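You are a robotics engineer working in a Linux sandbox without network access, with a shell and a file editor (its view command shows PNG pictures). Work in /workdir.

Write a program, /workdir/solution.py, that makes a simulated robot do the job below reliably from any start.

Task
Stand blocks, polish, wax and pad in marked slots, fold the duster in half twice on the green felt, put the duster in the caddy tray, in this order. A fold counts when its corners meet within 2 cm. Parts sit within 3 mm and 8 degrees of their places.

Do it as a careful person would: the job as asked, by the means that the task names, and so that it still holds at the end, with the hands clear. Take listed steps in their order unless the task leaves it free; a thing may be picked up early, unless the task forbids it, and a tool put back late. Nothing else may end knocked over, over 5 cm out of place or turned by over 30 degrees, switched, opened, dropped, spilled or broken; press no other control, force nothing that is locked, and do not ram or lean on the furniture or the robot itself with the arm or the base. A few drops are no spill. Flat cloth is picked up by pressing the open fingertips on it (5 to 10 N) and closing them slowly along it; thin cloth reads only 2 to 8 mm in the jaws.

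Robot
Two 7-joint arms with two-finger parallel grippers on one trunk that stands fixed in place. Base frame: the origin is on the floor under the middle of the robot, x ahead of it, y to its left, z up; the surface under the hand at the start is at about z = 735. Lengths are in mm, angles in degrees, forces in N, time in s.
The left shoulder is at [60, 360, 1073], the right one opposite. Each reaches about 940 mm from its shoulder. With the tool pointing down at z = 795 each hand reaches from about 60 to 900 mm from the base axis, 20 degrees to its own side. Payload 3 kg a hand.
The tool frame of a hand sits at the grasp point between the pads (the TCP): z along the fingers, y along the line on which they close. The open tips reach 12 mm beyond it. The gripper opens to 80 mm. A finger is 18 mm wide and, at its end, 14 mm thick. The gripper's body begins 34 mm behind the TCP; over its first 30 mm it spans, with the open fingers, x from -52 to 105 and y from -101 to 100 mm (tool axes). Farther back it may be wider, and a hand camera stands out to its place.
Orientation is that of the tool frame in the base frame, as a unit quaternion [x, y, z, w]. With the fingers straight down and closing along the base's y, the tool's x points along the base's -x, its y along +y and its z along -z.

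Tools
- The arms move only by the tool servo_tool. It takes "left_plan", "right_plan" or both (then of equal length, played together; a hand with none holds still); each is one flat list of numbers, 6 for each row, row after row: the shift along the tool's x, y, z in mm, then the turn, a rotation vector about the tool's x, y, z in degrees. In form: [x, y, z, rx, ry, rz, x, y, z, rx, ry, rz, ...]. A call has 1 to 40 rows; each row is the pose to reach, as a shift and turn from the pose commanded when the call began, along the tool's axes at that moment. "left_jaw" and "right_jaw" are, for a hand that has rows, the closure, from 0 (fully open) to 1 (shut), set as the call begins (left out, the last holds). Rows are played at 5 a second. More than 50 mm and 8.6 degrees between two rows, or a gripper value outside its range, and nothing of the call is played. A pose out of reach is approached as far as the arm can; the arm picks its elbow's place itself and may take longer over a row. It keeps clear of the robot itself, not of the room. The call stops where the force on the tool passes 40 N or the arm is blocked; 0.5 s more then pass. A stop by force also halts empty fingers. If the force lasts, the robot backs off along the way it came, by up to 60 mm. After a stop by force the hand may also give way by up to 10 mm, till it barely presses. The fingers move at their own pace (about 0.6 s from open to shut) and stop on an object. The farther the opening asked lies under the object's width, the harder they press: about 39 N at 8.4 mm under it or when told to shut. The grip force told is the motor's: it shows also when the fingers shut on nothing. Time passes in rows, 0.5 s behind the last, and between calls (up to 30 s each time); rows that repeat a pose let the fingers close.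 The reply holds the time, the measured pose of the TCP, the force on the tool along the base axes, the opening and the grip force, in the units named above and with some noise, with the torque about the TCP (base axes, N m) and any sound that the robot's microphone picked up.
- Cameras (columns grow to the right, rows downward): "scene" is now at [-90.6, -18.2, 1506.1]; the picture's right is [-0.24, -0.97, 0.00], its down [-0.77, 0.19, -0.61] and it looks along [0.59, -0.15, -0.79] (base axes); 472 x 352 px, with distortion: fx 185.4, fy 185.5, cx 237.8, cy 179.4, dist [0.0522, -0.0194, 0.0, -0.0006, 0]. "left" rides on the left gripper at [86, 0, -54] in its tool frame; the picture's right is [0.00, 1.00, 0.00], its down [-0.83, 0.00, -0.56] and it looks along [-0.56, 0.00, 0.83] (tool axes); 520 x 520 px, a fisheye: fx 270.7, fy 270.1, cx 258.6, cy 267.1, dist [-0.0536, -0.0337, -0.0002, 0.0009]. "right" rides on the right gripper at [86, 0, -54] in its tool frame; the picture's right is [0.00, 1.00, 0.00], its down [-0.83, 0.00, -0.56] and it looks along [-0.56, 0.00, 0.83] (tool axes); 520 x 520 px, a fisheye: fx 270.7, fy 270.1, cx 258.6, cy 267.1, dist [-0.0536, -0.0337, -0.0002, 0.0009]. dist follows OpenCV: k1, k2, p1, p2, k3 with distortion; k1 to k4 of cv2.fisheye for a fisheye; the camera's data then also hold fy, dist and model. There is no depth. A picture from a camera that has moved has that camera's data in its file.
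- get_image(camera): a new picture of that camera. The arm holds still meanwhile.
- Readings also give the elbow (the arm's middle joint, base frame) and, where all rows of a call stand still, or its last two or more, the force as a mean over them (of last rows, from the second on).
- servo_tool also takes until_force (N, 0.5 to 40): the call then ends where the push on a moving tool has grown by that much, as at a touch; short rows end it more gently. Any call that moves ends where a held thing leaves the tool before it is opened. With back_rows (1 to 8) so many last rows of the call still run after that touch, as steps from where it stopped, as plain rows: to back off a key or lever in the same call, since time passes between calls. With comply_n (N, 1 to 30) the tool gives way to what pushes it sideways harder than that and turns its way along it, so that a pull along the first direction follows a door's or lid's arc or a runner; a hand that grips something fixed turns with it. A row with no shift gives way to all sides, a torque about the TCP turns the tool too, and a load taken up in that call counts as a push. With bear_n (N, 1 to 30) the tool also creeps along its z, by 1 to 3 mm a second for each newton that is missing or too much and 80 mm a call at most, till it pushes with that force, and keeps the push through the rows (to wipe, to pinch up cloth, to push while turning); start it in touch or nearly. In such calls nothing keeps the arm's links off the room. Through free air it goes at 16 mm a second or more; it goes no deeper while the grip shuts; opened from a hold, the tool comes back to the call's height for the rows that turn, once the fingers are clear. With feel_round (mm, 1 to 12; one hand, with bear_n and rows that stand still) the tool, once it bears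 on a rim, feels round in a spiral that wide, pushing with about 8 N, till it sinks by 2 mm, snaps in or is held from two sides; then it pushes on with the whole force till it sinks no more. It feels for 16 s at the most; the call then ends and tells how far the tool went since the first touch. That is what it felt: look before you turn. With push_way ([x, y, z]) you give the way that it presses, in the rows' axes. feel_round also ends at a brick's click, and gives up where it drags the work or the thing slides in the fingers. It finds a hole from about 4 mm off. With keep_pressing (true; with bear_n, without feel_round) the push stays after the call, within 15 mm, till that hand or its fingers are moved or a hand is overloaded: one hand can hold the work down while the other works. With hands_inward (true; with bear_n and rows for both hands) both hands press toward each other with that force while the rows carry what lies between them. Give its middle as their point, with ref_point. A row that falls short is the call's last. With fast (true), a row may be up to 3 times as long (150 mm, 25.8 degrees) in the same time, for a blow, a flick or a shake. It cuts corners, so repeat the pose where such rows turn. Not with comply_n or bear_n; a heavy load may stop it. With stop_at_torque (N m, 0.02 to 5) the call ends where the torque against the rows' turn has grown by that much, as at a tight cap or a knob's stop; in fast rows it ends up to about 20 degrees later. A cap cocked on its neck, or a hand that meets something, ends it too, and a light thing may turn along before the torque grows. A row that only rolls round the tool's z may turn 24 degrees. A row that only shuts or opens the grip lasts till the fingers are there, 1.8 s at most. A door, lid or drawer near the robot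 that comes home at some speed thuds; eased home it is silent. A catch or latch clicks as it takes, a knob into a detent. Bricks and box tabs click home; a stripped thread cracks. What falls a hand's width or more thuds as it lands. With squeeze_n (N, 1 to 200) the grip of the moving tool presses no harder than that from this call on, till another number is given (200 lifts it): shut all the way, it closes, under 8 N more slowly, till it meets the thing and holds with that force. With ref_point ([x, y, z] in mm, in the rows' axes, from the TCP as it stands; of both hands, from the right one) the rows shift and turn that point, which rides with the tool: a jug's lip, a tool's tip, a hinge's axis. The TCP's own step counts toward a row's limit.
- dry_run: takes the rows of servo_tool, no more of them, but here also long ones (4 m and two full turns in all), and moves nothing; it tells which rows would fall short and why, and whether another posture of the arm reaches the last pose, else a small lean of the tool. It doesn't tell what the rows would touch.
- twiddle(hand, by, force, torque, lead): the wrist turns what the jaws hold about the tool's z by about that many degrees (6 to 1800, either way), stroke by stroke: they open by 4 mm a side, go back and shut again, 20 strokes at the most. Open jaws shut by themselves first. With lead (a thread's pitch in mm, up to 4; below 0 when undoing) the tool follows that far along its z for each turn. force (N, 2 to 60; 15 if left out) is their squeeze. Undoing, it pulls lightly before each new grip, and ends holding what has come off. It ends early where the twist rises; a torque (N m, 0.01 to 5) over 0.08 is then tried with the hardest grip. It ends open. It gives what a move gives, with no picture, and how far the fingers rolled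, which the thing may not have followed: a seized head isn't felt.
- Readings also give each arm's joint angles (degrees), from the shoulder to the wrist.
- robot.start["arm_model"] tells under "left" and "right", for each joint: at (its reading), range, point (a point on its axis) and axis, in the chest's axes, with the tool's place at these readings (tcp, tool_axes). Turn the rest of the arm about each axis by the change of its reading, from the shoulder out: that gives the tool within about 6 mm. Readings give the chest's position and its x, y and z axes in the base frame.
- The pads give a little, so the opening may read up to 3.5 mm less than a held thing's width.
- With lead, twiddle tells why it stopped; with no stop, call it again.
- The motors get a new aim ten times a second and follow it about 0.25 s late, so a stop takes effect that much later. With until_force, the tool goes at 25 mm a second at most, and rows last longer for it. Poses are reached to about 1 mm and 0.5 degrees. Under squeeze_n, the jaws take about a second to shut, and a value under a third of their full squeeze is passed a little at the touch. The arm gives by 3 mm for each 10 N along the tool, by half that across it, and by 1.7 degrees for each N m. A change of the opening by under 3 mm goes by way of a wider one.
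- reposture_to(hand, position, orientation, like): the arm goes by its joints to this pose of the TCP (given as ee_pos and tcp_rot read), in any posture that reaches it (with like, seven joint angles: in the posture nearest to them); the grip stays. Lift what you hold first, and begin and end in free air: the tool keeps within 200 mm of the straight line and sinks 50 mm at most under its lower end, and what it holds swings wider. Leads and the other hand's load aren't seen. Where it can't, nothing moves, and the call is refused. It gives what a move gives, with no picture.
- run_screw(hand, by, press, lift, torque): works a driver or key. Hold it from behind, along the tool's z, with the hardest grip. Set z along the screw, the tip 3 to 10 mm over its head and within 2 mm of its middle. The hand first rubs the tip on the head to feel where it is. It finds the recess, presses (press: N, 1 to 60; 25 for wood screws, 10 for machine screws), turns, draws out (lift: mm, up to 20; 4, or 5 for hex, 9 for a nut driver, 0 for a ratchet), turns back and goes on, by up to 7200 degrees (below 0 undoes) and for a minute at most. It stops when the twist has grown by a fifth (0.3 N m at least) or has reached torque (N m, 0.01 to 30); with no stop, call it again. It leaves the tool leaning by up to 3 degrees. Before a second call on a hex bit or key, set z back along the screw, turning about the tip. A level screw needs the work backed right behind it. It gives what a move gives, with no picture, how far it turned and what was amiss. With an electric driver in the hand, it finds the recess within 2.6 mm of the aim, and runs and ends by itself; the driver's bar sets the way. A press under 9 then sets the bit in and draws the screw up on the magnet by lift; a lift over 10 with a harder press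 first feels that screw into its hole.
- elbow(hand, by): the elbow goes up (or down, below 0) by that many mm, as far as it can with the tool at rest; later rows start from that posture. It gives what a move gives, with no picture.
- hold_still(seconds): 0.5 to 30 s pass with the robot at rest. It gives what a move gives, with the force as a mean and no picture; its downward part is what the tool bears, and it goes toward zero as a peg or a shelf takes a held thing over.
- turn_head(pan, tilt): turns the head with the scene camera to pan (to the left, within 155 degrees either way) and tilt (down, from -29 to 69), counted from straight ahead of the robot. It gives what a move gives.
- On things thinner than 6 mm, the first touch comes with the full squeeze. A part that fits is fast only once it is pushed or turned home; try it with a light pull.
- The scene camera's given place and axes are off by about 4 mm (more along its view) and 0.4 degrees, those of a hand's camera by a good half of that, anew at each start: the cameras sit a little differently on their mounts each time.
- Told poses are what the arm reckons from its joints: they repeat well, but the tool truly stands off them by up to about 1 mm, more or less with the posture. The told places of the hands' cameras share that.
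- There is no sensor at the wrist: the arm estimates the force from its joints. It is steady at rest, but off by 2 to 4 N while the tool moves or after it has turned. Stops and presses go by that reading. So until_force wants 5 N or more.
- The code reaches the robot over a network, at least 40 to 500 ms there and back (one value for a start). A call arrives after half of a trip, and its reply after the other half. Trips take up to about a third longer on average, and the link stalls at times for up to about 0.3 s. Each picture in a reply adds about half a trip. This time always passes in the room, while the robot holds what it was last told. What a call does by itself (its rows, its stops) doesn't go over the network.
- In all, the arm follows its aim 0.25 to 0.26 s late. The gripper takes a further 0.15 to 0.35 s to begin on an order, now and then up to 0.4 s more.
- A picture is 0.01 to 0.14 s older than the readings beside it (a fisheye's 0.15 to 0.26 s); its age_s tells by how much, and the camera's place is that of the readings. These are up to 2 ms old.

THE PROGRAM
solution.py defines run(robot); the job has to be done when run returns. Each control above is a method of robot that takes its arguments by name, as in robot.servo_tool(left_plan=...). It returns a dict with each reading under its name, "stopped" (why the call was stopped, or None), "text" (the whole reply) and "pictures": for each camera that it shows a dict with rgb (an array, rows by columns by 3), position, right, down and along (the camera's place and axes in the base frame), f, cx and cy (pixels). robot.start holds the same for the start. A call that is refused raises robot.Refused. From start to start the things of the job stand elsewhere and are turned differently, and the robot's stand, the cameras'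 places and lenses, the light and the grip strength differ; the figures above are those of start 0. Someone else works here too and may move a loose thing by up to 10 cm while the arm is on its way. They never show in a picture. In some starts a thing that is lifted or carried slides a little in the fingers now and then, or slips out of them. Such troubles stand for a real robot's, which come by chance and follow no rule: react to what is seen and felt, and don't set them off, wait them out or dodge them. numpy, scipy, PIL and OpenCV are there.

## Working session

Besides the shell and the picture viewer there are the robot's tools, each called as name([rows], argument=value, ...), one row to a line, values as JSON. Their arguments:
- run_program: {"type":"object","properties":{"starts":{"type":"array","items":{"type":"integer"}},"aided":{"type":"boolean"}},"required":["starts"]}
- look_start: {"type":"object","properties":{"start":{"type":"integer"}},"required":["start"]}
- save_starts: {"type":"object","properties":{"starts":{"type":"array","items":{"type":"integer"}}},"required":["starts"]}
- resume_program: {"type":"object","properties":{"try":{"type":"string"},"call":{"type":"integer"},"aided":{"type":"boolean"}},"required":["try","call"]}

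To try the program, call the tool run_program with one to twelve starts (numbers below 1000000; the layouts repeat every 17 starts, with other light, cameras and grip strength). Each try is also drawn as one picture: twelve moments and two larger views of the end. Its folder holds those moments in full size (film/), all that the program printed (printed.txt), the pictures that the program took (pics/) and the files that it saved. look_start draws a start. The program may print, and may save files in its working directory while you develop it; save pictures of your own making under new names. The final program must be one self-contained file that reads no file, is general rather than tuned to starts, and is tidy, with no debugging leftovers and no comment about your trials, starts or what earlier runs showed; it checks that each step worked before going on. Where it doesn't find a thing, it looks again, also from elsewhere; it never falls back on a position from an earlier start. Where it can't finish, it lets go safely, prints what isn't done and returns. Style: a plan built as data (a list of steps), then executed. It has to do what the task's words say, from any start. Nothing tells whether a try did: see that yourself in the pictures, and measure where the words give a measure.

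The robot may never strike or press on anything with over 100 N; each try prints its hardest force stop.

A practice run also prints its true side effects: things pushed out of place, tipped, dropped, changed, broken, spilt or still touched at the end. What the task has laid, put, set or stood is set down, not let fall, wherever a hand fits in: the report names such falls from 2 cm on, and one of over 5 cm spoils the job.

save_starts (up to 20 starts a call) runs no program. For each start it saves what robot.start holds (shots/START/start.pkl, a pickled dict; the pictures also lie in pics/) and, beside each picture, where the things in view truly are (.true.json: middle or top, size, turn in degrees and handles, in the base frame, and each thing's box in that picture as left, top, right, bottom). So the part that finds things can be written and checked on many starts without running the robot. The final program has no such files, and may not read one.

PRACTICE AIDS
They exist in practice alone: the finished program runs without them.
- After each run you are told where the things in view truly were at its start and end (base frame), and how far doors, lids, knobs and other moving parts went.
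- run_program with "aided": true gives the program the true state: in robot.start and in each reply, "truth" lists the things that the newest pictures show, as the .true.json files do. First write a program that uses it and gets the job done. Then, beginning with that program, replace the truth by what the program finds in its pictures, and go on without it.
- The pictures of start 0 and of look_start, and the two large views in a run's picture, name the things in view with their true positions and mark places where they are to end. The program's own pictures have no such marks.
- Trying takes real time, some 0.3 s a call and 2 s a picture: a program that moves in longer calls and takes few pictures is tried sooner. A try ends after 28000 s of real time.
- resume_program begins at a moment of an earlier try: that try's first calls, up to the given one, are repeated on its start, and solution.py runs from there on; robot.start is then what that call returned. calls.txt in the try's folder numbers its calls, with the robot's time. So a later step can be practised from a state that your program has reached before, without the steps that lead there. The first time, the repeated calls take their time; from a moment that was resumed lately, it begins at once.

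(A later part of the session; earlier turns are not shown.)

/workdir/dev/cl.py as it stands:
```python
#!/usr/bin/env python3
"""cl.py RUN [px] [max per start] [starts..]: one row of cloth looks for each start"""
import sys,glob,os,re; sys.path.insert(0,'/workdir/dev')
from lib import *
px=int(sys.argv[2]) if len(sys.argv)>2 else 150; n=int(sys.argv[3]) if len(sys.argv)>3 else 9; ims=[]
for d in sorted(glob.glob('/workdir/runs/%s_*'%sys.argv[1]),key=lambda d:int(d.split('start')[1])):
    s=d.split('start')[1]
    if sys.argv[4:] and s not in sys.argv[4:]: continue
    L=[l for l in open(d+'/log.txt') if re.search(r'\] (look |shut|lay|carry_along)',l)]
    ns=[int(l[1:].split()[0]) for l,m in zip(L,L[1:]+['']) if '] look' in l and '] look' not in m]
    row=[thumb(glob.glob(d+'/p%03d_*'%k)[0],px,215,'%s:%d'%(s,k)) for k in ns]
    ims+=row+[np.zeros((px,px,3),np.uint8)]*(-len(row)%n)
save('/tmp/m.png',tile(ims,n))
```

```bash
cd /workdir/dev && cat src/65_duster.py src/90_plan.py; cat x_c.py
```

```text
# ---------------------------------------------------------------- folding the duster

class Folder:
    """Spreads the duster on the felt, folds it and puts it away."""
    HALF = DUSTER_SIDE / 2
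    CROSSING = (-75.0, 15.0)  # where on the felt the two folds cross

    def __init__(self, arms, bench):
        self.arms, self.bench, self.hands = arms, bench, ClothHands(arms, bench)
        self.misses = []

    def spot(self, x, y):
        return self.bench.felt((x, y, 0.0))[:2]

    def floor(self, x, y):
        """A spot of the place for spreading: between the arms and far out, since near a shoulder they press roughly."""
        return np.array([min(self.spot(95, 0)[0], 600.0) + x, y])

    def stand_by(self, hand):
        goal = tool_pose((420, 470 * SIDE[hand] - 80, TABLE_Z + 250))
        if not self.arms.is_at(hand, goal):
            self.arms.travel({hand: goal})
            self.arms.ease(hand, goal)

    def outline(self, views):
        bench = self.bench
        spots = bench.ground(bench.felt.place[:2] + grid(np.arange(-300, 400, 2), np.arange(-520, 460, 2)))
        return Outline(views, spots + 2 * UP, bench.clouds().values())

    def look(self, place):
        """The duster's outline, seen from over the place, and from further ones while it isn't seen whole."""
        views = []
        for hand, eye in (("right", place), ("left", self.spot(110, 230)), ("right", self.spot(40, -200))):
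            self.stand_by(OTHER[hand])
            self.arms.ease(hand)
            views.append(self.bench.view_from(hand, Pose(at(eye, FELT_Z), np.eye(3)), (-20, 0, 335), pitch=12.0))
            outline = self.outline(views)
            if outline.is_whole and norm(outline.points.mean(0) - eye) < 200:
                break
        if outline.share < 0.05:
            raise StepFailed("the duster is nowhere to be seen")
        return outline

    def look_past(self, holder):
        """The duster's outline as the free hand sees it."""
        return self.outline([self.bench.view_from(OTHER[holder], self.bench.felt, (-70, 25 - 70 * SIDE[holder], 330))])

    def spread(self):
        """Lays the duster out by the corners of an edge till it lies flat. Where none shows, it is hung out first."""
        passes = drift = 0
        for _ in range(30):
            outline = self.look(self.floor(0, 0))
            if outline.is_flat and not drift:
                return
            worthwhile = outline.is_flat or passes < (6 if outline.share > 0.65 else 2)
            tools = self.best_of(self.edge_pinches(outline)) if worthwhile else {}
            passes = passes + 1 if tools else 0
            if not tools:
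                self.hang_out(outline)
            elif self.take(tools):
                drift = 0 if outline.is_flat else outline.tidier_side(*(tools[hand].place[:2] for hand in HANDS))
                self.lay_by_edge(drift)
        raise StepFailed("the duster would not lie flat")

    def hang_out(self, outline):
        """Hung up by its rim and laid down, the cloth trails a corner. Stretched by that, it trails an edge."""
        tools = self.best_of(self.rim_pinches(outline))
        for hand in tools:
            self.stand_by(OTHER[hand])
        if not self.take(tools):
            return
        trail = self.draw_out()
        for holder in self.hands.holders():
            outline = self.look_past(holder)
            if outline.share > 0.1 and self.take(self.best_of(self.corner_pinches(outline, holder, trail))):
                self.lay_across()
            else:
                self.set_down()

    def edge_pinches(self, outline):
        """Merits and tools for both hands: the ends of a near side."""
        for corners in outline.near_sides():
            side = corners[1].tip - corners[0].tip
            left, right = (self.end_pinch(outline, hand, corner.tip, unit(side)) for hand, corner in zip(HANDS, corners))
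            merit = sum(corner.likeness for corner in corners) - abs(norm(side) - DUSTER_SIDE) / 40 - unit(side)[1]
            if left and right and norm(left["left"].place - right["right"].place) > 135:
                yield merit, left | right

    def end_pinch(self, outline, hand, tip, along):
        """The hand's tool at its end of a side, as far out as it has room and both fingers find cloth."""
        inset = grid(np.arange(28, 102, 4), np.arange(4, 54, 4)).reshape(-1, 2)
        spots = tip + inset @ [along * SIDE[hand], across(along)]
        outer, inner = (outline.depth(spots + side * across(along)) for side in (-27, 27))
        costs = inset[:, 0] + 4 * abs(outer - 5) + 4 * np.maximum(20 - inner, 0) + 20 * self.missed(spots)
        return self.best_of((-cost, {hand: hand_pair(spot, 0.0, 0.0, heading(along))[hand]})
                            for spot, cost in zip(spots, costs) if cost < 150)

    def rim_pinches(self, outline):
        """Merits and tools for one hand: smooth places by the rim, away from its corners.

        On a cloth that lies smooth both fingers stand well inside the rim, where they take the upper layer only.
        """
        rim, tips = outline.rim, np.array([corner.tip for corner in outline.corners])
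        smooth = outline.read(outline.creases, outline.points).mean() < 0.15
        for point, along in zip(rim[::4], unit(np.roll(rim, -14, 0) - np.roll(rim, 14, 0))[::4]):
            tool = tool_pose(at(point + (42 if smooth else 19) * across(along), 0.0), wrap(heading(along) + 90, 180))
            patch = tool(at(grid(np.arange(-15, 16, 5), np.arange(-35, 36, 5)), 0.0))
            merit = (min(outline.depth(patch[3]).min(), 10) / 10 - 4 * outline.read(outline.creases, patch).mean()
                     + smooth * min(norm(tips - point).min(), 140) / 50 - point[0] / 150 - self.missed(tool.place[:2]))
            yield from ((merit, {"left": tool}), (merit - 0.5, {"right": tool}))

    def corner_pinches(self, outline, holder, trail):
        """Merits and tools for the free hand: corners that trail, about a side's length from the holder or more."""
        for corner, depth in itertools.product(outline.corners, (40.0, 50.0, 60.0, 70.0)):
            place = corner.inside(depth)
            to_holder = self.arms.pose(holder).place[:2] - place
            tool = tool_pose(at(place, 0.0), heading(to_holder))
            overhang = -min(*outline.depth(tool([(0, -30, 0), (0, 30, 0)])), 0.0)
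            cost = 0.4 * abs(norm(to_holder) - 230) + 0.5 * depth + 2.5 * overhang - corner.tip @ trail
            if norm(to_holder) > 165:
                yield corner.likeness - cost / 40 - self.missed(place), {OTHER[holder]: tool}

    def missed(self, places):
        """How often a pinch has missed at about these places."""
        return sum(norm(places - miss) < 9.0 for miss in self.misses)

    def best_of(self, choices):
        """The tools of the highest merit that have room."""
        return next((tools for _, tools in sorted(choices, key=lambda choice: -choice[0])
                     if all(self.hands.has_room(hand, tool) for hand, tool in tools.items())), {})

    def take(self, tools):
        """Pinches up the cloth. Tells whether that worked; if not, the hands are lifted off."""
        if not tools or self.hands.pinch(tools):
            return bool(tools)
        self.misses += [tool.place[:2] for hand, tool in tools.items() if not self.hands.holds(hand)]
        self.hands.release(list(tools))
        return False

    def hang_up(self):
        middle, gap, axis = self.hands.span()
        return (self.hands.carry(hand_pair(middle, FELT_Z + 150, gap, axis))
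                and self.hands.carry(hand_pair(self.floor(-200, 0), FELT_Z + 310, gap), 20.0))

    def lay_out(self, ends, towards, gap, drop, drift=0.0):
        """Lays down the cloth that hangs from both hands, along a heading and drifting left, and drags it to the ends."""
        def tools_at(distance, z):
            course = way(towards) + drift / (drop + 35) * way(towards + 90)
            return hand_pair(ends[0] + (distance - drop - 35) * course, z, gap, towards - 90)

        hands = self.hands
        if hands.lay(tools_at, drop) and all(hands.carry(hand_pair(end, FELT_Z + 19, gap, towards - 90)) for end in ends[1:]):
            hands.release(HANDS, 30 * way(towards))

    def lay_across(self):
        """Lays down the cloth that the hands hold across it, aslant, so that a trailing edge faces the robot."""
        middle, towards = self.floor(40, -50), -25.0
        hung = self.hang_up()
        if hung:
            self.lay_out([middle], towards, self.hands.span()[1] + 18.0, 240.0)
        self.set_down()
        if hung:
            self.open_up(Pose(at(middle + 22 * way(towards), FELT_Z), spin(towards)))

    def open_up(self, fold):
        """If the cloth lies doubled like a triangle, turns its upper half over the fold, the y axis of that frame."""
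        outline = self.look(self.floor(0, 0))
        corner = min(fold.inverse(at(outline.rim, FELT_Z)), key=lambda point: point[0])
        radius = min(-corner[0] - 72, 125)
        route = [fold @ tool_pose((onward * radius, corner[1] + 8, 19 + rise * radius), 90)
                 for onward, rise in ((-1, 0), (-0.6, 0.55), (0.1, 0.75), (0.8, 0.45), (1.05, 0))]
        if 0.33 < outline.share < 0.53 and radius > 85 and self.take(self.best_of([(0, {"right": route[0]})])):
            self.hands.carry_along("right", route[1:])
            self.hands.release(["right"])

    def lay_by_edge(self, side):
        """Lays the cloth down taut, drifting to its tidier side, which draws out a flap on the other one.

        If much of the held edge hangs over, the tidier side is also turned towards the robot.
        """
        if self.hang_up():
            gap = self.hands.tauten()
            if gap < 215 and side:
                self.lay_out([self.floor(65, 15 + 85 * side)], 28.0 * side, gap, 270.0, 110.0 * side)
            else:
                self.lay_out([self.floor(75, 85 * side), self.floor(125, 0)], 0.0, gap, 270.0, 195.0 * side)
        self.set_down()

    def draw_out(self):
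        """Hangs up the cloth by the hand that holds it and lays it out long. Gives the way that it trails."""
        arms, hands = self.arms, self.hands
        hand = hands.holders()[0]
        start, towards = (((470.0, self.spot(0, -65)[1]), 90.0) if hand == "left" else (self.spot(-150, 150), -43.0))

        def tools_at(distance, z):
            return {hand: tool_pose(at(start + distance * way(towards), z), towards + 180)}

        lifted = arms.pose(hand).at_height(max(arms.pose(hand).place[2], FELT_Z + 260))
        if not (hands.carry({hand: lifted}, 20.0) and hands.carry(tools_at(0, FELT_Z + 410), 25.0)
                and hands.lay(tools_at, 375.0)):
            hands.release([hand])
        return -way(towards)

    def back_off(self, hand):
        """Takes an empty hand straight away from the other one, then to its own side."""
        _, gap, axis = self.hands.span()
        if gap < 260:
            self.arms.move({hand: self.arms.pose(hand).shifted(at(way(axis), 0.0) * SIDE[hand] * (gap - 260))})
        self.stand_by(hand)

    def set_down(self):
        """Lays the cloth down if a hand holds it, and lets go."""
        for hand in self.hands.holders()[:1]:
            if self.arms.pose(hand).place[2] > FELT_Z + 32:
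                self.hands.release([OTHER[hand]])
                self.back_off(OTHER[hand])
                self.draw_out()
        shut = [hand for hand in HANDS if self.arms.opening(hand) < 17.0]
        if shut:
            self.hands.release(shut)
        self.back_off("left")

    def fold_once(self):
        """Both hands lift the cloth by its middle line and lay it down doubled. The right one keeps hold."""
        hands, outline = self.hands, self.look(self.floor(0, 0))
        if not outline.is_flat:
            raise StepFailed("the duster no longer lies flat")
        left, right = map(outline.on_rim, outline.rung(self.HALF))
        middle, gap, axis = (left + right) / 2, norm(right - left) - 13.0, heading(right - left)

        def tools_at(distance, z):
            return hand_pair(self.spot(*self.CROSSING) + (self.HALF + 35 - distance, 0), z, gap)

        if not (hands.pinch(hand_pair(middle, 0.0, gap - 4.0, axis))
                and hands.carry(hand_pair(middle, FELT_Z + 120, gap, axis))
                and hands.carry(tools_at(0, FELT_Z + 185)) and hands.lay(tools_at, self.HALF)):
            raise StepFailed("the hands did not keep hold of the duster")
        hands.release(["left"], 35 * way(180))
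        if not self.look_past("right").is_halved:
            raise StepFailed("the corners of the first fold do not meet")

    def fold_twice(self):
        """The right hand takes its end of the first fold in an arc to the other end, which rolls its half over."""
        pivot = self.spot(*self.CROSSING)
        length = norm(self.arms.pose("right").place[:2] - pivot)

        def tool(angle):
            height = np.interp(angle, (0, 8, 25, 60, 110, 158, 178), (0, 30, 60, 60, 30, 22, 4))
            radius = np.sqrt(length ** 2 - height ** 2) + np.interp(angle, (0, 30, 135, 178), (0, -6, -6, 8))
            return tool_pose(at(pivot + radius * way(angle - 90), FELT_Z + 19 + height), 90 + 0.8 * angle)

        self.stand_by("left")
        if self.arms.follow({"right": [tool(angle) for angle in np.linspace(0, 178, 25)[1:]]}):
            raise StepFailed("the hand did not keep hold of the duster")
        self.hands.release(["right"], 35 * way(180))
        self.square_up()

    def square_up(self):
        """Draws the duster a little way by its second fold, which evens its layers, and checks its corners."""
        for _ in range(3):
            outline = self.look(self.spot(10, 40))
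            if not outline.is_quartered(slack=12.0):
                break
            fold = self.second_fold(outline)
            if self.draw(fold, [fold @ tool_pose((0, -35, 40)), fold @ tool_pose((0, -55, 23))]):
                break
        if not self.look(self.spot(10, 0)).is_quartered():
            raise StepFailed("the corners of the second fold do not meet")

    def second_fold(self, outline):
        middle, yaw = outline.right_edge()
        return Pose(self.bench.ground(middle), spin(yaw))

    def draw(self, fold, route, onward=(0.0, 0.0)):
        """Takes the duster by the fold, draws it low through the poses and lets go. Tells whether it came along."""
        hands = self.hands
        came = hands.scoop("right", fold) and hands.carry_along("right", [fold @ tool_pose((0, -10, 48)), *route])
        if came:
            hands.release(["right"], onward)
        self.set_down()
        return came

    def look_into_tray(self):
        self.stand_by("left")
        view = self.bench.view_from("right", self.bench.caddy, (10, 0, 260), pitch=10.0)
        self.bench.track_caddy(view)
        return self.outline([view])

    def put_away(self):
        """Draws the folded duster over the rim into the tray, and again if it is left behind still folded."""
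        for _ in range(5):
            outline = self.look_into_tray()
            tray = self.bench.caddy @ Pose(Caddy.TRAY, np.eye(3))
            offsets = tray.inverse(at(outline.points, 0.0))[:, :2]
            inside = outline.share > 0.1 and (abs(offsets) < Caddy.TRAY_SIZE / 2).all()
            outline = outline if inside else self.look(self.spot(10, 0))
            if not outline.is_quartered():
                raise StepFailed("the duster has come unfolded")
            if inside:
                return
            fold = self.second_fold(outline)
            route = [tray @ tool_pose((0, y, z)) for y, z in ((170, 59), (60, 59), (-10, 44), (-65, 21))
                     if y < tray.inverse(fold.place)[1] - 20]
            self.draw(fold, route, -20 * tray.axes[:2, 1])
        raise StepFailed("the hand did not keep hold of the duster")
# ---------------------------------------------------------------- the plan

@dataclass
class Step:
    name: str
    action: Callable[[], None]  # checks its own result and raises StepFailed where that is amiss
    back: int = 0               # how many steps before it have to be done again after it has failed


def build_plan(bench, stander, folder):
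    return [
        Step("find the felt and the caddy", bench.find_furniture),
        Step("stand the sanding blocks in their slots", partial(stander.stand, BLOCKS)),
        *(Step(f"stand the {part.name} in its slot", partial(stander.stand, [part])) for part in (POLISH, WAX, PAD)),
        Step("spread the duster on the felt", folder.spread),
        Step("fold the duster in half", folder.fold_once, back=1),
        Step("fold the duster in half again", folder.fold_twice, back=2),
        Step("put the duster in the tray", folder.put_away, back=3),
    ]


def execute(plan, recover, retries=6):
    """Does the steps in their order, going back after a failure. Gives the steps that are left undone."""
    index = 0
    while index < len(plan) and retries >= 0:
        step = plan[index]
        try:
            step.action()
            print(f"Done: {step.name}.")
            index += 1
        except StepFailed as failure:
            print(f"Failed to {step.name}: {failure}.")
            recover()
            index, retries = index - step.back, retries - 1
    return plan[index:]


def run(robot):
    arms = Arms(robot)
    bench = Bench(arms)
    folder = Folder(arms, bench)
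    for step in execute(build_plan(bench, Stander(arms, bench), folder), folder.set_down):
        print(f"Not done: {step.name}.")
    arms.park(*HANDS)
# cloth tracing and experiment helpers
def D(): return _S['truth']['duster']
def OC(): return np.array(D()['own_corners'],float)
def dl(tag):
    if 'duster' not in _S['truth']: return _log(tag)
    d=D(); c=OC(); _log(tag,'open',d['lies_open'],'top',d['top_z'],str(c.astype(int).tolist()).replace(' ',''),' '.join('%d%d:%d'%(j,i,norm(c[i]-c[j])) for i in range(4) for j in range(i)))
def F(arms,h): return np.array(arms.readings[h+'_contact_force'])
def jaws(arms,hs=HANDS): return [(arms.opening(h),arms.readings[h+'_grip_force']) for h in hs]
def setup(robot,felt=(514,-106),err=(3.552, 0.589, -1.928, -0.099, 0.0, 0.281)):
    arms=Arms(robot); b=Bench(arms); _S['arms']=arms
    b.felt=Pose(at(felt,FELT_Z),np.eye(3)); b.caddy=Pose(at(np.add(felt,(28,-330)),Caddy.TOP_Z),np.eye(3))
    b.slots=dict(zip([p.name for p in PARTS],Caddy.SLOTS+[h for h,_ in Caddy.HOLES])); b.poses={p:b.seat(p) for p in PARTS}
    arms.mount_error["right"]=np.array(err)
    return arms,b,Folder(arms,b)
_flook=Folder.outline
def overview(self,*a,**k):
    o=_flook(self,*a,**k); dl('look %.2f'%o.share)
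    if o.share>.1:
        t=np.array([c.tip for c in o.quad(180)])
        _log('  ',' '.join('(%d,%d)a%d/%.1f'%(*c.tip,c.angle,c.likeness) for c in o.corners),'sides',norm(t-np.roll(t,-1,0)).round(),[(a.tip.astype(int),b.tip.astype(int)) for a,b in o.near_sides()],'FLAT' if o.is_flat else '')
    return o
Folder.outline=overview
def _t2(cls,name,after):
    f=getattr(cls,name)
    def g(self,*a,**k):
        r=f(self,*a,**k); _log(name,_fmt(r),after(self,*a)); return r
    setattr(cls,name,g)
_t2(ClothHands,'shut',lambda s,t,*a:(jaws(s.arms,t),[s.arms.pose(h).place.round() for h in t]))
_t2(ClothHands,'tauten',lambda s,*a:jaws(s.arms))
_t2(Folder,'hang_up',lambda s,*a:'span %d'%s.hands.span()[1])
_t2(ClothHands,'lay',lambda s,*a:jaws(s.arms))
_t2(Bench,'measure_caddy',lambda s:('ERR',s.felt.place[:2].round().tolist(),s.arms.mount_error['right'].round(3).tolist()))
_print=print
def print(*a,**k):
    if k: return _print(*a,**k)
    _log('>>',*a)
    if not str(a[0]).startswith('Done'): _print(*a)
def _see(f,t):
    if _S.get('see'): f.arms.look(_S['see']); dl(t); _log('    ',jaws(f.arms),[float(f.arms.pose(h).place[2]) for h in HANDS])
_t2(ClothHands,'reach',lambda s,t,*a:[F(s.arms,h) for h in t])
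_look0=Folder.look
def _guard(self,*a):
    if self.arms.readings['time']-_S.setdefault('t0',self.arms.readings['time'])>_S.get('limit',800): raise TimeoutError('cloth time limit')
    return _look0(self,*a)
Folder.look=_guard

def _watch(name):
    f=getattr(Folder,name)
    def g(self,*a,**k):
        _S['see']='right'
        try: return f(self,*a,**k)
        finally: _S['see']=None
    setattr(Folder,name,g)
_watch('put_away')
def _after(name):
    f=getattr(ClothHands,name)
    def g(self,*a,**k):
        r=f(self,*a,**k)
        if _S.get('see'):
            _S['see']='right' if self.arms.pose('right').place[2]<950 else 'left'; _see(self,'after '+name)
        return r
    setattr(ClothHands,name,g)
for _n in ('shut',): _after(_n)
_t2(ClothHands,'carry_along',lambda s,*a:'')
_S['limit']=620
```

run_program(starts=[75,76,77,78,79,80,81,82,83,84], aided=true)

```text
start 75: the program ran to its end; ended at 991 s after 458 calls; force stops 0; side effects: none; picture: runs/096_start75/film.png
truly, at the start (base frame, mm): purple sanding block middle [439.0, 9.0, 767.0], turned 112.0 degrees; red sanding block middle [386.0, 312.0, 765.0], turned -84.0 degrees; orange sanding block middle [430.0, 191.0, 765.0], turned 70.0 degrees; green sanding block middle [613.0, 90.0, 767.0], turned 9.0 degrees; blue sanding block middle [402.0, 254.0, 765.0], turned 56.0 degrees; polish bottle middle [506.0, 222.0, 782.0], turned -86.0 degrees; wax tin middle [485.0, 295.0, 762.0], turned -162.0 degrees; buffing pad middle [403.0, 74.0, 775.0], turned 58.0 degrees; duster middle [738.0, 214.0, 750.0], its own corners [[668.0, 256.0, 736.0], [725.0, 311.0, 736.0], [766.0, 134.0, 736.0], [676.0, 130.0, 736.0]], 25% lying open; green felt top [514.0, -56.0, 737.0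], turned 90.0 degrees; caddy tray top [626.0, -386.0, 741.0], turned -90.0 degrees; finishing caddy middle [542.0, -386.0, 752.0], turned -90.0 degrees; door lever middle [922.0, 512.0, 1021.0], turned to -0.0 degrees (shut 0.0, open 40.0)
truly, at the end (base frame, mm): purple sanding block middle [392.0, -292.0, 773.0], turned 90.0 degrees; red sanding block middle [392.0, -339.0, 773.0], turned -90.0 degrees; orange sanding block middle [391.0, -385.0, 773.0], turned 90.0 degrees; green sanding block middle [393.0, -433.0, 773.0], turned -90.0 degrees; blue sanding block middle [392.0, -480.0, 773.0], turned 90.0 degrees; polish bottle middle [471.0, -308.0, 790.0], turned -86.0 degrees; wax tin middle [471.0, -385.0, 770.0], turned -165.0 degrees; buffing pad middle [471.0, -464.0, 781.0], turned 58.0 degrees; duster middle [646.0, 17.0, 740.0], its own corners [[531.0, 180.0, 741.0], [722.0, 125.0, 738.0], [718.0, -140.0, 743.0], [497.0, -109.0, 746.0]], 80% lying open; green felt top [514.0, -56.0, 737.0], turned 90.0 degrees; caddy tray top [626.0, -386.0, 741.0], turned -90.0 degrees; finishing caddy middle [542.0, -386.0, 752.0], turned -90.0 degrees
truly, parts that move: door lever turns from 0 (shut) to 40 (open) degrees: -0 at the start, -0 to -0 on the way, -0 at the end
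CRASH TimeoutError('cloth time limit') (2339, '_guard')

start 76: the program ran to its end; ended at 946 s after 463 calls; force stops 0; side effects: none; picture: runs/096_start76/film.png
truly, at the start (base frame, mm): purple sanding block middle [515.0, 131.0, 765.0], turned 112.0 degrees; red sanding block middle [372.0, 81.0, 765.0], turned 175.0 degrees; orange sanding block middle [437.0, 70.0, 765.0], turned -103.0 degrees; green sanding block middle [461.0, -34.0, 767.0], turned 120.0 degrees; blue sanding block middle [668.0, -34.0, 767.0], turned -112.0 degrees; polish bottle middle [662.0, 186.0, 782.0], turned -52.0 degrees; wax tin middle [626.0, 94.0, 762.0], turned 32.0 degrees; buffing pad middle [567.0, -63.0, 775.0], turned 69.0 degrees; duster middle [772.0, 54.0, 752.0], its own corners [[701.0, 139.0, 745.0], [786.0, 150.0, 736.0], [789.0, -40.0, 736.0], [682.0, 39.0, 736.0]], 26% lying open; green felt top [564.0, -156.0, 737.0], turned 90.0 degrees; caddy tray top [676.0, -486.0, 741.0], turned -90.0 degrees; finishing caddy middle [592.0, -486.0, 752.0], turned -90.0 degrees
truly, at the end (base frame, mm): purple sanding block middle [442.0, -391.0, 773.0], turned 90.0 degrees; red sanding block middle [442.0, -439.0, 773.0], turned 90.0 degrees; orange sanding block middle [442.0, -486.0, 773.0], turned -90.0 degrees; polish bottle middle [521.0, -409.0, 790.0], turned -53.0 degrees; wax tin middle [522.0, -487.0, 770.0], turned 32.0 degrees; buffing pad middle [521.0, -564.0, 781.0], turned 83.0 degrees; duster middle [617.0, 29.0, 740.0], its own corners [[623.0, 199.0, 753.0], [751.0, 28.0, 736.0], [591.0, -171.0, 738.0], [445.0, 59.0, 753.0]], 78% lying open; green felt top [564.0, -156.0, 737.0], turned 90.0 degrees; caddy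 tray top [676.0, -486.0, 741.0], turned -90.0 degrees
CRASH TimeoutError('cloth time limit') (2339, '_guard')

start 77: the program ran to its end; ended at 925 s after 462 calls; force stops 0; side effects: none; picture: runs/096_start77/film.png
truly, at the start (base frame, mm): purple sanding block middle [393.0, 41.0, 767.0], turned 11.0 degrees; red sanding block middle [567.0, 193.0, 765.0], turned 150.0 degrees; orange sanding block middle [454.0, 271.0, 765.0], turned -173.0 degrees; green sanding block middle [417.0, 148.0, 765.0], turned -68.0 degrees; blue sanding block middle [352.0, 112.0, 767.0], turned 22.0 degrees; polish bottle middle [589.0, 264.0, 782.0], turned -179.0 degrees; wax tin middle [555.0, 14.0, 764.0], turned -127.0 degrees; buffing pad middle [342.0, 267.0, 773.0], turned -147.0 degrees; duster middle [753.0, 173.0, 750.0], its own corners [[685.0, 246.0, 736.0], [768.0, 266.0, 741.0], [788.0, 73.0, 736.0], [672.0, 134.0, 737.0]], 26% lying open; green felt top [514.0, -56.0, 737.0], turned 90.0 degrees; caddy tray top [626.0, -386.0, 741.0], turned -90.0 degrees; finishing caddy middle [542.0, -386.0, 752.0], turned -90.0 degrees
truly, at the end (base frame, mm): purple sanding block middle [392.0, -292.0, 773.0], turned -90.0 degrees; red sanding block middle [392.0, -338.0, 773.0], turned 90.0 degrees; orange sanding block middle [393.0, -386.0, 773.0], turned 90.0 degrees; green sanding block middle [393.0, -433.0, 773.0], turned -90.0 degrees; blue sanding block middle [393.0, -480.0, 773.0], turned -89.0 degrees; polish bottle middle [471.0, -309.0, 790.0], turned -179.0 degrees; wax tin middle [471.0, -386.0, 770.0], turned -126.0 degrees; buffing pad middle [471.0, -464.0, 781.0], turned -147.0 degrees; duster middle [621.0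, 4.0, 738.0], its own corners [[479.0, 149.0, 736.0], [484.0, -140.0, 750.0], [716.0, -143.0, 742.0], [714.0, 146.0, 737.0]], 91% lying open; green felt top [514.0, -56.0, 737.0], turned 90.0 degrees; caddy tray top [626.0, -386.0, 741.0], turned -90.0 degrees; finishing caddy middle [542.0, -386.0, 752.0], turned -90.0 degrees
CRASH TimeoutError('cloth time limit') (2339, '_guard')

start 78: the program ran to its end; ended at 1002 s after 452 calls; force stops 0; side effects: none; picture: runs/096_start78/film.png
truly, at the start (base frame, mm): purple sanding block middle [474.0, 218.0, 765.0], turned -129.0 degrees; red sanding block middle [305.0, 164.0, 765.0], turned 21.0 degrees; orange sanding block middle [409.0, 230.0, 765.0], turned -162.0 degrees; green sanding block middle [359.0, 227.0, 765.0], turned 18.0 degrees; blue sanding block middle [398.0, 36.0, 767.0], turned -60.0 degrees; polish bottle middle [376.0, 149.0, 782.0], turned 29.0 degrees; wax tin middle [452.0, 148.0, 762.0], turned 79.0 degrees; buffing pad middle [557.0, -80.0, 775.0], turned 86.0 degrees; duster middle [687.0, 145.0, 752.0], its own corners [[641.0, 222.0, 737.0], [730.0, 231.0, 743.0], [677.0, 57.0, 736.0], [599.0, 133.0, 736.0]], 25% lying open; green felt top [464.0, -106.0, 737.0], turned 90.0 degrees; caddy tray top [576.0, -436.0, 741.0], turned -90.0 degrees; finishing caddy middle [492.0, -436.0, 752.0], turned -90.0 degrees
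truly, at the end (base frame, mm): purple sanding block middle [342.0, -341.0, 773.0], turned -90.0 degrees; red sanding block middle [342.0, -389.0, 773.0], turned -90.0 degrees; orange sanding block middle [343.0, -436.0, 773.0], turned 90.0 degrees; green sanding block middle [342.0, -483.0, 773.0], turned -90.0 degrees; blue sanding block middle [343.0, -529.0, 773.0], turned -89.0 degrees; polish bottle middle [421.0, -359.0, 790.0], turned 28.0 degrees; wax tin middle [421.0, -437.0, 770.0], turned 81.0 degrees; buffing pad middle [421.0, -514.0, 781.0], turned 86.0 degrees; duster middle [554.0, -19.0, 743.0], its own corners [[545.0, 67.0, 758.0], [588.0, -157.0, 764.0], [400.0, -10.0, 738.0], [559.0, 142.0, 736.0]], 54% lying open; green felt top [464.0, -106.0, 737.0], turned 90.0 degrees; caddy tray top [576.0, -436.0, 741.0], turned -90.0 degrees
CRASH TimeoutError('cloth time limit') (2339, '_guard')

start 79: the program ran to its end; ended at 942 s after 503 calls; force stops 29, the hardest at 40 N; side effects: none; picture: runs/096_start79/film.png
truly, at the start (base frame, mm): purple sanding block middle [378.0, 11.0, 767.0], turned 9.0 degrees; red sanding block middle [509.0, 240.0, 765.0], turned -142.0 degrees; orange sanding block middle [416.0, 278.0, 765.0], turned 173.0 degrees; green sanding block middle [484.0, 55.0, 767.0], turned 94.0 degrees; blue sanding block middle [489.0, 173.0, 765.0], turned -102.0 degrees; polish bottle middle [570.0, 246.0, 782.0], turned -79.0 degrees; wax tin middle [401.0, 190.0, 762.0], turned 154.0 degrees; buffing pad middle [311.0, 202.0, 773.0], turned -74.0 degrees; duster middle [684.0, 223.0, 752.0], its own corners [[621.0, 304.0, 736.0], [705.0, 322.0, 746.0], [693.0, 132.0, 736.0], [584.0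, 206.0, 736.0]], 26% lying open; green felt top [464.0, -56.0, 737.0], turned 90.0 degrees; caddy tray top [576.0, -386.0, 741.0], turned -90.0 degrees; finishing caddy middle [492.0, -386.0, 752.0], turned -90.0 degrees
truly, at the end (base frame, mm): purple sanding block middle [342.0, -292.0, 773.0], turned -90.0 degrees; red sanding block middle [341.0, -339.0, 773.0], turned -90.0 degrees; orange sanding block middle [343.0, -386.0, 773.0], turned 90.0 degrees; green sanding block middle [342.0, -433.0, 773.0], turned 90.0 degrees; blue sanding block middle [342.0, -480.0, 773.0], turned 90.0 degrees; polish bottle middle [420.0, -308.0, 790.0], turned -79.0 degrees; wax tin middle [421.0, -387.0, 770.0], turned 134.0 degrees; buffing pad middle [421.0, -465.0, 781.0], turned -74.0 degrees; duster middle [578.0, -390.0, 745.0], its own corners [[648.0, -316.0, 751.0], [646.0, -339.0, 749.0], [638.0, -326.0, 757.0], [637.0, -332.0, 747.0]], 25% lying open; green felt top [464.0, -56.0, 737.0], turned 90.0 degrees; caddy tray top [576.0, -386.0, 741.0], turned -90.0 degrees; finishing caddy middle [492.0, -386.0, 752.0], turned -90.0 degrees; blue work t-shirt middle [429.0, -799.0, 785.0], its own corners (two of the hem, then the upper outer ends) [[386.0, -897.0, 741.0], [405.0, -865.0, 740.0], [469.0, -895.0, 769.0], [454.0, -895.0, 743.0]], the middle of its top edge [451.0, -740.0, 818.0], 12% lying open; washing basket middle [435.0, -795.0, 777.0], turned 180.0 degrees

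start 80: the program ran to its end; ended at 1029 s after 481 calls; force stops 3, the hardest at 40 N; side effects: none; picture: runs/096_start80/film.png
truly, at the start (base frame, mm): purple sanding block middle [583.0, -57.0, 767.0], turned 124.0 degrees; red sanding block middle [527.0, 90.0, 765.0], turned 53.0 degrees; orange sanding block middle [281.0, 64.0, 765.0], turned -139.0 degrees; green sanding block middle [306.0, -72.0, 767.0], turned -172.0 degrees; blue sanding block middle [435.0, 172.0, 765.0], turned -121.0 degrees; polish bottle middle [527.0, -121.0, 784.0], turned -158.0 degrees; wax tin middle [399.0, 98.0, 762.0], turned -66.0 degrees; buffing pad middle [349.0, -4.0, 775.0], turned -73.0 degrees; duster middle [718.0, 95.0, 751.0], its own corners [[634.0, 149.0, 744.0], [710.0, 194.0, 738.0], [763.0, 4.0, 736.0], [652.0, 46.0, 737.0]], 28% lying open; green felt top [464.0, -156.0, 737.0], turned 90.0 degrees; caddy tray top [576.0, -486.0, 741.0], turned -90.0 degrees; door lever middle [872.0, 412.0, 1021.0], turned to -0.0 degrees (shut 0.0, open 40.0); finishing caddy middle [492.0, -486.0, 752.0], turned -90.0 degrees
truly, at the end (base frame, mm): purple sanding block middle [342.0, -392.0, 773.0], turned 90.0 degrees; red sanding block middle [343.0, -439.0, 773.0], turned 90.0 degrees; orange sanding block middle [343.0, -486.0, 773.0], turned 91.0 degrees; green sanding block middle [342.0, -533.0, 773.0], turned 90.0 degrees; blue sanding block middle [342.0, -580.0, 773.0], turned -90.0 degrees; polish bottle middle [421.0, -408.0, 790.0], turned -158.0 degrees; wax tin middle [422.0, -486.0, 770.0], turned -70.0 degrees; buffing pad middle [422.0, -564.0, 781.0], turned -73.0 degrees; duster middle [452.0, -57.0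, 742.0], its own corners [[521.0, 13.0, 738.0], [507.0, 17.0, 738.0], [512.0, 19.0, 738.0], [520.0, 6.0, 738.0]], 26% lying open; green felt top [464.0, -156.0, 737.0], turned 90.0 degrees; caddy tray top [576.0, -486.0, 741.0], turned -90.0 degrees
truly, parts that move: door lever turns from 0 (shut) to 40 (open) degrees: -0 at the start, -0 to -0 on the way, -0 at the end
CRASH TimeoutError('cloth time limit') (2339, '_guard')

start 81: the program ran to its end; ended at 1018 s after 497 calls; force stops 0; side effects: none; picture: runs/096_start81/film.png
truly, at the start (base frame, mm): purple sanding block middle [643.0, 34.0, 767.0], turned -102.0 degrees; red sanding block middle [432.0, 234.0, 765.0], turned 16.0 degrees; orange sanding block middle [505.0, -8.0, 767.0], turned 131.0 degrees; green sanding block middle [376.0, 179.0, 765.0], turned 156.0 degrees; blue sanding block middle [562.0, -18.0, 767.0], turned -174.0 degrees; polish bottle middle [537.0, 286.0, 782.0], turned -90.0 degrees; wax tin middle [603.0, 224.0, 762.0], turned -98.0 degrees; buffing pad middle [509.0, 216.0, 773.0], turned -117.0 degrees; duster middle [732.0, 153.0, 752.0], its own corners [[671.0, 233.0, 740.0], [758.0, 247.0, 742.0], [738.0, 58.0, 736.0], [642.0, 115.0, 738.0]], 26% lying open; green felt top [514.0, -56.0, 737.0], turned 90.0 degrees; caddy tray top [626.0, -386.0, 741.0], turned -90.0 degrees; finishing caddy middle [542.0, -386.0, 752.0], turned -90.0 degrees; door lever middle [922.0, 512.0, 1021.0], turned to -0.0 degrees (shut 0.0, open 40.0)
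truly, at the end (base frame, mm): purple sanding block middle [392.0, -292.0, 773.0], turned -90.0 degrees; red sanding block middle [392.0, -339.0, 773.0], turned -90.0 degrees; orange sanding block middle [391.0, -386.0, 773.0], turned 90.0 degrees; green sanding block middle [392.0, -433.0, 773.0], turned 90.0 degrees; blue sanding block middle [393.0, -480.0, 773.0], turned 90.0 degrees; polish bottle middle [472.0, -308.0, 790.0], turned -91.0 degrees; wax tin middle [471.0, -387.0, 770.0], turned -99.0 degrees; buffing pad middle [471.0, -465.0, 781.0], turned -116.0 degrees; duster middle [613.0, 46.0, 745.0], its own corners [[720.0, -46.0, 753.0], [598.0, 197.0, 749.0], [487.0, 13.0, 740.0], [653.0, -85.0, 738.0]], 58% lying open; green felt top [514.0, -56.0, 737.0], turned 90.0 degrees; caddy tray top [626.0, -386.0, 741.0], turned -90.0 degrees
truly, parts that move: door lever turns from 0 (shut) to 40 (open) degrees: -0 at the start, -0 to -0 on the way, -0 at the end
CRASH TimeoutError('cloth time limit') (2339, '_guard')

start 82: the program ran to its end; ended at 1033 s after 465 calls; force stops 0; side effects: none; picture: runs/096_start82/film.png
truly, at the start (base frame, mm): purple sanding block middle [503.0, 173.0, 765.0], turned -61.0 degrees; red sanding block middle [382.0, 49.0, 767.0], turned 145.0 degrees; orange sanding block middle [433.0, 207.0, 765.0], turned -174.0 degrees; green sanding block middle [370.0, 201.0, 765.0], turned 33.0 degrees; blue sanding block middle [587.0, 28.0, 767.0], turned -39.0 degrees; polish bottle middle [508.0, 249.0, 782.0], turned -77.0 degrees; wax tin middle [596.0, 175.0, 762.0], turned 25.0 degrees; buffing pad middle [383.0, 130.0, 773.0], turned 20.0 degrees; duster middle [742.0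, 107.0, 752.0], its own corners [[686.0, 205.0, 736.0], [779.0, 201.0, 737.0], [726.0, 40.0, 736.0], [668.0, 76.0, 738.0]], 25% lying open; green felt top [514.0, -106.0, 737.0], turned 90.0 degrees; caddy tray top [626.0, -436.0, 741.0], turned -90.0 degrees; finishing caddy middle [542.0, -436.0, 752.0], turned -90.0 degrees
truly, at the end (base frame, mm): purple sanding block middle [392.0, -342.0, 773.0], turned -90.0 degrees; red sanding block middle [391.0, -389.0, 773.0], turned 90.0 degrees; orange sanding block middle [392.0, -436.0, 773.0], turned 90.0 degrees; green sanding block middle [392.0, -483.0, 773.0], turned -90.0 degrees; blue sanding block middle [393.0, -530.0, 773.0], turned -90.0 degrees; polish bottle middle [471.0, -359.0, 790.0], turned -78.0 degrees; wax tin middle [471.0, -437.0, 770.0], turned 25.0 degrees; buffing pad middle [470.0, -514.0, 781.0], turned 21.0 degrees; duster middle [599.0, -15.0, 744.0], its own corners [[461.0, -25.0, 743.0], [617.0, 111.0, 751.0], [579.0, 76.0, 746.0], [560.0, -189.0, 738.0]], 51% lying open; green felt top [514.0, -106.0, 737.0], turned 90.0 degrees; caddy tray top [626.0, -436.0, 741.0], turned -90.0 degrees; finishing caddy middle [542.0, -436.0, 752.0], turned -90.0 degrees
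CRASH TimeoutError('cloth time limit') (2339, '_guard')

start 83: the program ran to its end; ended at 1146 s after 477 calls; force stops 0; side effects: none; picture: runs/096_start83/film.png
truly, at the start (base frame, mm): purple sanding block middle [332.0, 257.0, 765.0], turned -117.0 degrees; red sanding block middle [375.0, -39.0, 767.0], turned -124.0 degrees; orange sanding block middle [533.0, -18.0, 767.0], turned -100.0 degrees; green sanding block middle [494.0, 190.0, 765.0], turned -89.0 degrees; blue sanding block middle [345.0, 77.0, 767.0], turned 34.0 degrees; polish bottle middle [406.0, 214.0, 782.0], turned -173.0 degrees; wax tin middle [484.0, 256.0, 762.0], turned 17.0 degrees; buffing pad middle [524.0, 139.0, 774.0], turned 85.0 degrees; duster middle [692.0, 169.0, 750.0], its own corners [[606.0, 228.0, 736.0], [686.0, 266.0, 745.0], [724.0, 94.0, 736.0], [624.0, 100.0, 738.0]], 26% lying open; green felt top [464.0, -56.0, 737.0], turned 90.0 degrees; caddy tray top [576.0, -386.0, 741.0], turned -90.0 degrees; finishing caddy middle [492.0, -386.0, 752.0], turned -90.0 degrees
truly, at the end (base frame, mm): purple sanding block middle [342.0, -292.0, 773.0], turned -90.0 degrees; red sanding block middle [341.0, -338.0, 773.0], turned -90.0 degrees; orange sanding block middle [342.0, -386.0, 773.0], turned -90.0 degrees; green sanding block middle [342.0, -433.0, 773.0], turned 90.0 degrees; blue sanding block middle [342.0, -480.0, 773.0], turned -91.0 degrees; polish bottle middle [421.0, -309.0, 790.0], turned -172.0 degrees; wax tin middle [422.0, -386.0, 770.0], turned 17.0 degrees; buffing pad middle [422.0, -465.0, 781.0], turned 85.0 degrees; duster middle [571.0, -63.0, 743.0], its own corners [[490.0, -34.0, 739.0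], [566.0, -251.0, 753.0], [452.0, -47.0, 746.0], [637.0, 87.0, 738.0]], 40% lying open; green felt top [464.0, -56.0, 737.0], turned 90.0 degrees; caddy tray top [576.0, -386.0, 741.0], turned -90.0 degrees; finishing caddy middle [492.0, -386.0, 752.0], turned -90.0 degrees
CRASH TimeoutError('cloth time limit') (2339, '_guard')

start 84: the program ran to its end; ended at 1002 s after 470 calls; force stops 0; side effects: none; picture: runs/096_start84/film.png
truly, at the start (base frame, mm): purple sanding block middle [543.0, 188.0, 765.0], turned -133.0 degrees; red sanding block middle [479.0, 225.0, 765.0], turned 26.0 degrees; orange sanding block middle [540.0, 264.0, 765.0], turned 124.0 degrees; green sanding block middle [402.0, 210.0, 765.0], turned 124.0 degrees; blue sanding block middle [736.0, 34.0, 767.0], turned -165.0 degrees; polish bottle middle [397.0, 295.0, 782.0], turned 162.0 degrees; wax tin middle [606.0, 271.0, 762.0], turned -95.0 degrees; buffing pad middle [468.0, 30.0, 775.0], turned -79.0 degrees; duster middle [809.0, 203.0, 751.0], its own corners [[741.0, 284.0, 736.0], [826.0, 294.0, 739.0], [827.0, 119.0, 736.0], [710.0, 168.0, 737.0]], 27% lying open; green felt top [564.0, -56.0, 737.0], turned 90.0 degrees; caddy tray top [676.0, -386.0, 741.0], turned -90.0 degrees; finishing caddy middle [592.0, -386.0, 752.0], turned -90.0 degrees
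truly, at the end (base frame, mm): purple sanding block middle [443.0, -292.0, 773.0], turned -89.0 degrees; red sanding block middle [442.0, -340.0, 773.0], turned -90.0 degrees; orange sanding block middle [442.0, -386.0, 773.0], turned 90.0 degrees; green sanding block middle [442.0, -434.0, 773.0], turned 90.0 degrees; blue sanding block middle [442.0, -479.0, 773.0], turned -90.0 degrees; polish bottle middle [521.0, -308.0, 790.0], turned 163.0 degrees; wax tin middle [520.0, -386.0, 770.0], turned -99.0 degrees; buffing pad middle [521.0, -465.0, 781.0], turned -79.0 degrees; duster middle [679.0, -389.0, 744.0], its own corners [[753.0, -322.0, 742.0], [744.0, -323.0, 745.0], [742.0, -313.0, 744.0], [752.0, -323.0, 744.0]], 26% lying open; green felt top [564.0, -56.0, 737.0], turned 90.0 degrees; caddy tray top [676.0, -386.0, 741.0], turned -90.0 degrees; finishing caddy middle [592.0, -386.0, 752.0], turned -90.0 degrees; blue work t-shirt middle [529.0, -799.0, 785.0], its own corners (two of the hem, then the upper outer ends) [[486.0, -897.0, 741.0], [505.0, -865.0, 740.0], [569.0, -895.0, 769.0], [554.0, -895.0, 743.0]], the middle of its top edge [551.0, -740.0, 818.0], 12% lying open; washing basket middle [535.0, -795.0, 777.0], turned 180.0 degrees
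```

```bash
cd /workdir/dev; ./sm.py 096; ./cl.py 096 130 15
```

```text
096_start75 991s w2157: PARTS@177(335s) slip@191 j2.9 j2.6 j2.0 j1.2 reach@255 reach@256 ~ j2.0/4.6 t255 j1.4/2.0 t289 j1.7 j2.0 j1.7 j2.0 j2.0 ~ j1.2 j1.7 j2.0/2.0 t224 CRASH@458 !@458 CRASH TimeoutError('cloth time limit') (2339, '_gu<91 288 273 281 320 178|279 216 317 172 >
096_start76 946s w2095: PARTS@175(312s) j2.6 j0.0 j1.9 j1.8 ~ j1.8/1.8 t184 meet@257 slip@274 j1.8/3.0 t177 j1.8 j1.9 j0.5 j0.5 j0.0 slip@367 j6.1/2.4 slip@376 j5.6 slip@387 j2.9 t145 meet@394 meet@396 j1.9 j2.2 j1.8/2.6 t189 CRASH@463 !@463 CRASH TimeoutError('cloth time limit') (2339, '_gu<249 141 230 269 311 130|256 306 86 271 >
096_start77 925s w2072: PARTS@172(304s) j1.9 j0.0 j2.2 j1.9 j3.0 j1.9 j2.6 j0.0 j2.2 j0.0 j8.9 j2.2 ~ j1.9/1.9 t181 j1.9/1.9 t206 j1.9/2.2 t230 j1.9/1.9 t237 CRASH@462 !@462 CRASH TimeoutError('cloth time limit') (2339, '_gu<278 334 194 165 339 292|291 244 298 228 >
096_start78 1002s w2043: slip@69 slip@94 PARTS@189(382s) j9.2 j3.5 j0.0 j1.9 j7.0 j2.2 ~ j1.9/1.9 t197 j1.9/2.2 t209 j1.6/1.9 t231 j2.2/1.9 t225 j2.2/1.9 t230 j1.9/1.9 t238 j1.9 j1.9 CRASH@452 !@452 CRASH TimeoutError('cloth time limit') (2339, '_gu<228 165 240 79 301 219|256 281 143 210 >
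096_start79 940s w2013: PARTS@195(341s) slip@209 j2.9 j0.0 j1.9 j1.7 FORCE@261 ~ j2.0/2.0 t198 FORCE@292 j1.9/2.2 t201 j1.9/2.0 t199 j1.9/2.0 t190 FORCE@357 FORCE@358 FORCE@359 FORCE@360 j0.0/2.0 FORCE@366 FORCE@367 FORCE@368 FORCE@369 FORCE@370 FORCE@371 j0.0 FORCE@376 FORCE@377 FORCE@378 FORCE@379 FORCE@380 FORCE@381 j0.0 FORCE@392 FORCE@393 j0.0/2.0 FORCE@401 FORCE@403 FORCE@404 FORCE@405 j0.0 FORCE@411 FORCE@412 FORCE@413 FORCE@415 FORCE@416 j1.9 t226 FLAT@433 j2.0/2.0 F1@453<292 299 9 17 280 287|277 130 297 152 > j5.5 ~ F2@477<28 21 12 19 14 10|147 151 149 149 > j2.8 ~ TRAY@502<23 15 17 19 11 11|146 149 150 154 >
096_start80 1029s w2156: PARTS@182(356s) j1.2 j0.0 j2.1 j0.0 j1.7 FORCE@255 FORCE@256 ~ FORCE@259 j2.0/2.0 t237 j2.0/1.8 t246 j1.7 j0.0 j1.8 j2.0/2.0 t196 j0.0/2.0 j2.0 t229 j2.0/1.8 t180 meet@426 j1.8/1.8 t241 FLAT@457 j2.0/1.8 F1@477<295 297 5 6 292 294|278 135 299 146 > CRASH@481 !@481 CRASH TimeoutError('cloth time limit') (2339, '_gu<295 297 5 6 292 294|278 135 299 146 >
096_start81 1018s w2279: PARTS@188(349s) j6.4 j2.0 j2.0 j0.0 j1.7 ~ j2.3 j1.7 j2.0 reach@316 ~ j6.1 j7.0 slip@347 j2.6 j2.3 j0.0 j1.7 j2.0 j2.6 j1.7 ~ j2.0/0.9 j2.3 t193 CRASH@497 !@497 CRASH TimeoutError('cloth time limit') (2339, '_gu<280 295 139 221 190 99|285 254 158 220 >
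096_start82 1033s w2186: PARTS@159(318s) j1.9 j2.2 j0.0 j1.5 ~ j1.9/0.7 j1.9 t197 j1.5/1.9 t188 meet@276 j1.9/1.9 t153 reach@301 reach@303 slip@318 j2.2/1.9 t227 j1.9 j1.9 j1.9/1.9 t228 j1.9/1.9 t231 j1.9 j0.0 j1.9 CRASH@465 !@465 CRASH TimeoutError('cloth time limit') (2339, '_gu<194 216 24 38 217 239|294 106 269 62 >
096_start83 1146s w2572: PARTS@181(390s) j2.8 j2.5 j8.3 j8.5 slip@256 j2.5 j2.8 j2.3 j2.5 j7.1 slip@351 j4.6 meet@362 meet@364 j3.0 j2.3 j6.7 j3.0 slip@456 j6.7 j3.0 CRASH@477 !@477 CRASH TimeoutError('cloth time limit') (2339, '_gu<145 66 128 201 308 181|324 138 243 27 >
096_start84 999s w1964: PARTS@217(430s) j8.8 j2.7 j0.0 j0.0 j1.7 j1.7 ~ j1.7/1.7 t176 meet@321 j2.0/2.7 t192 j1.7/2.0 t241 j2.0/1.7 t228 FLAT@397 j2.0/1.7 F1@417<296 298 5 7 292 294|273 134 298 143 > j2.7 ~ F2@444<11 17 12 3 8 14|148 150 135 154 > j5.1 ~ TRAY@469<9 14 10 2 8 14|147 150 136 152 >
```

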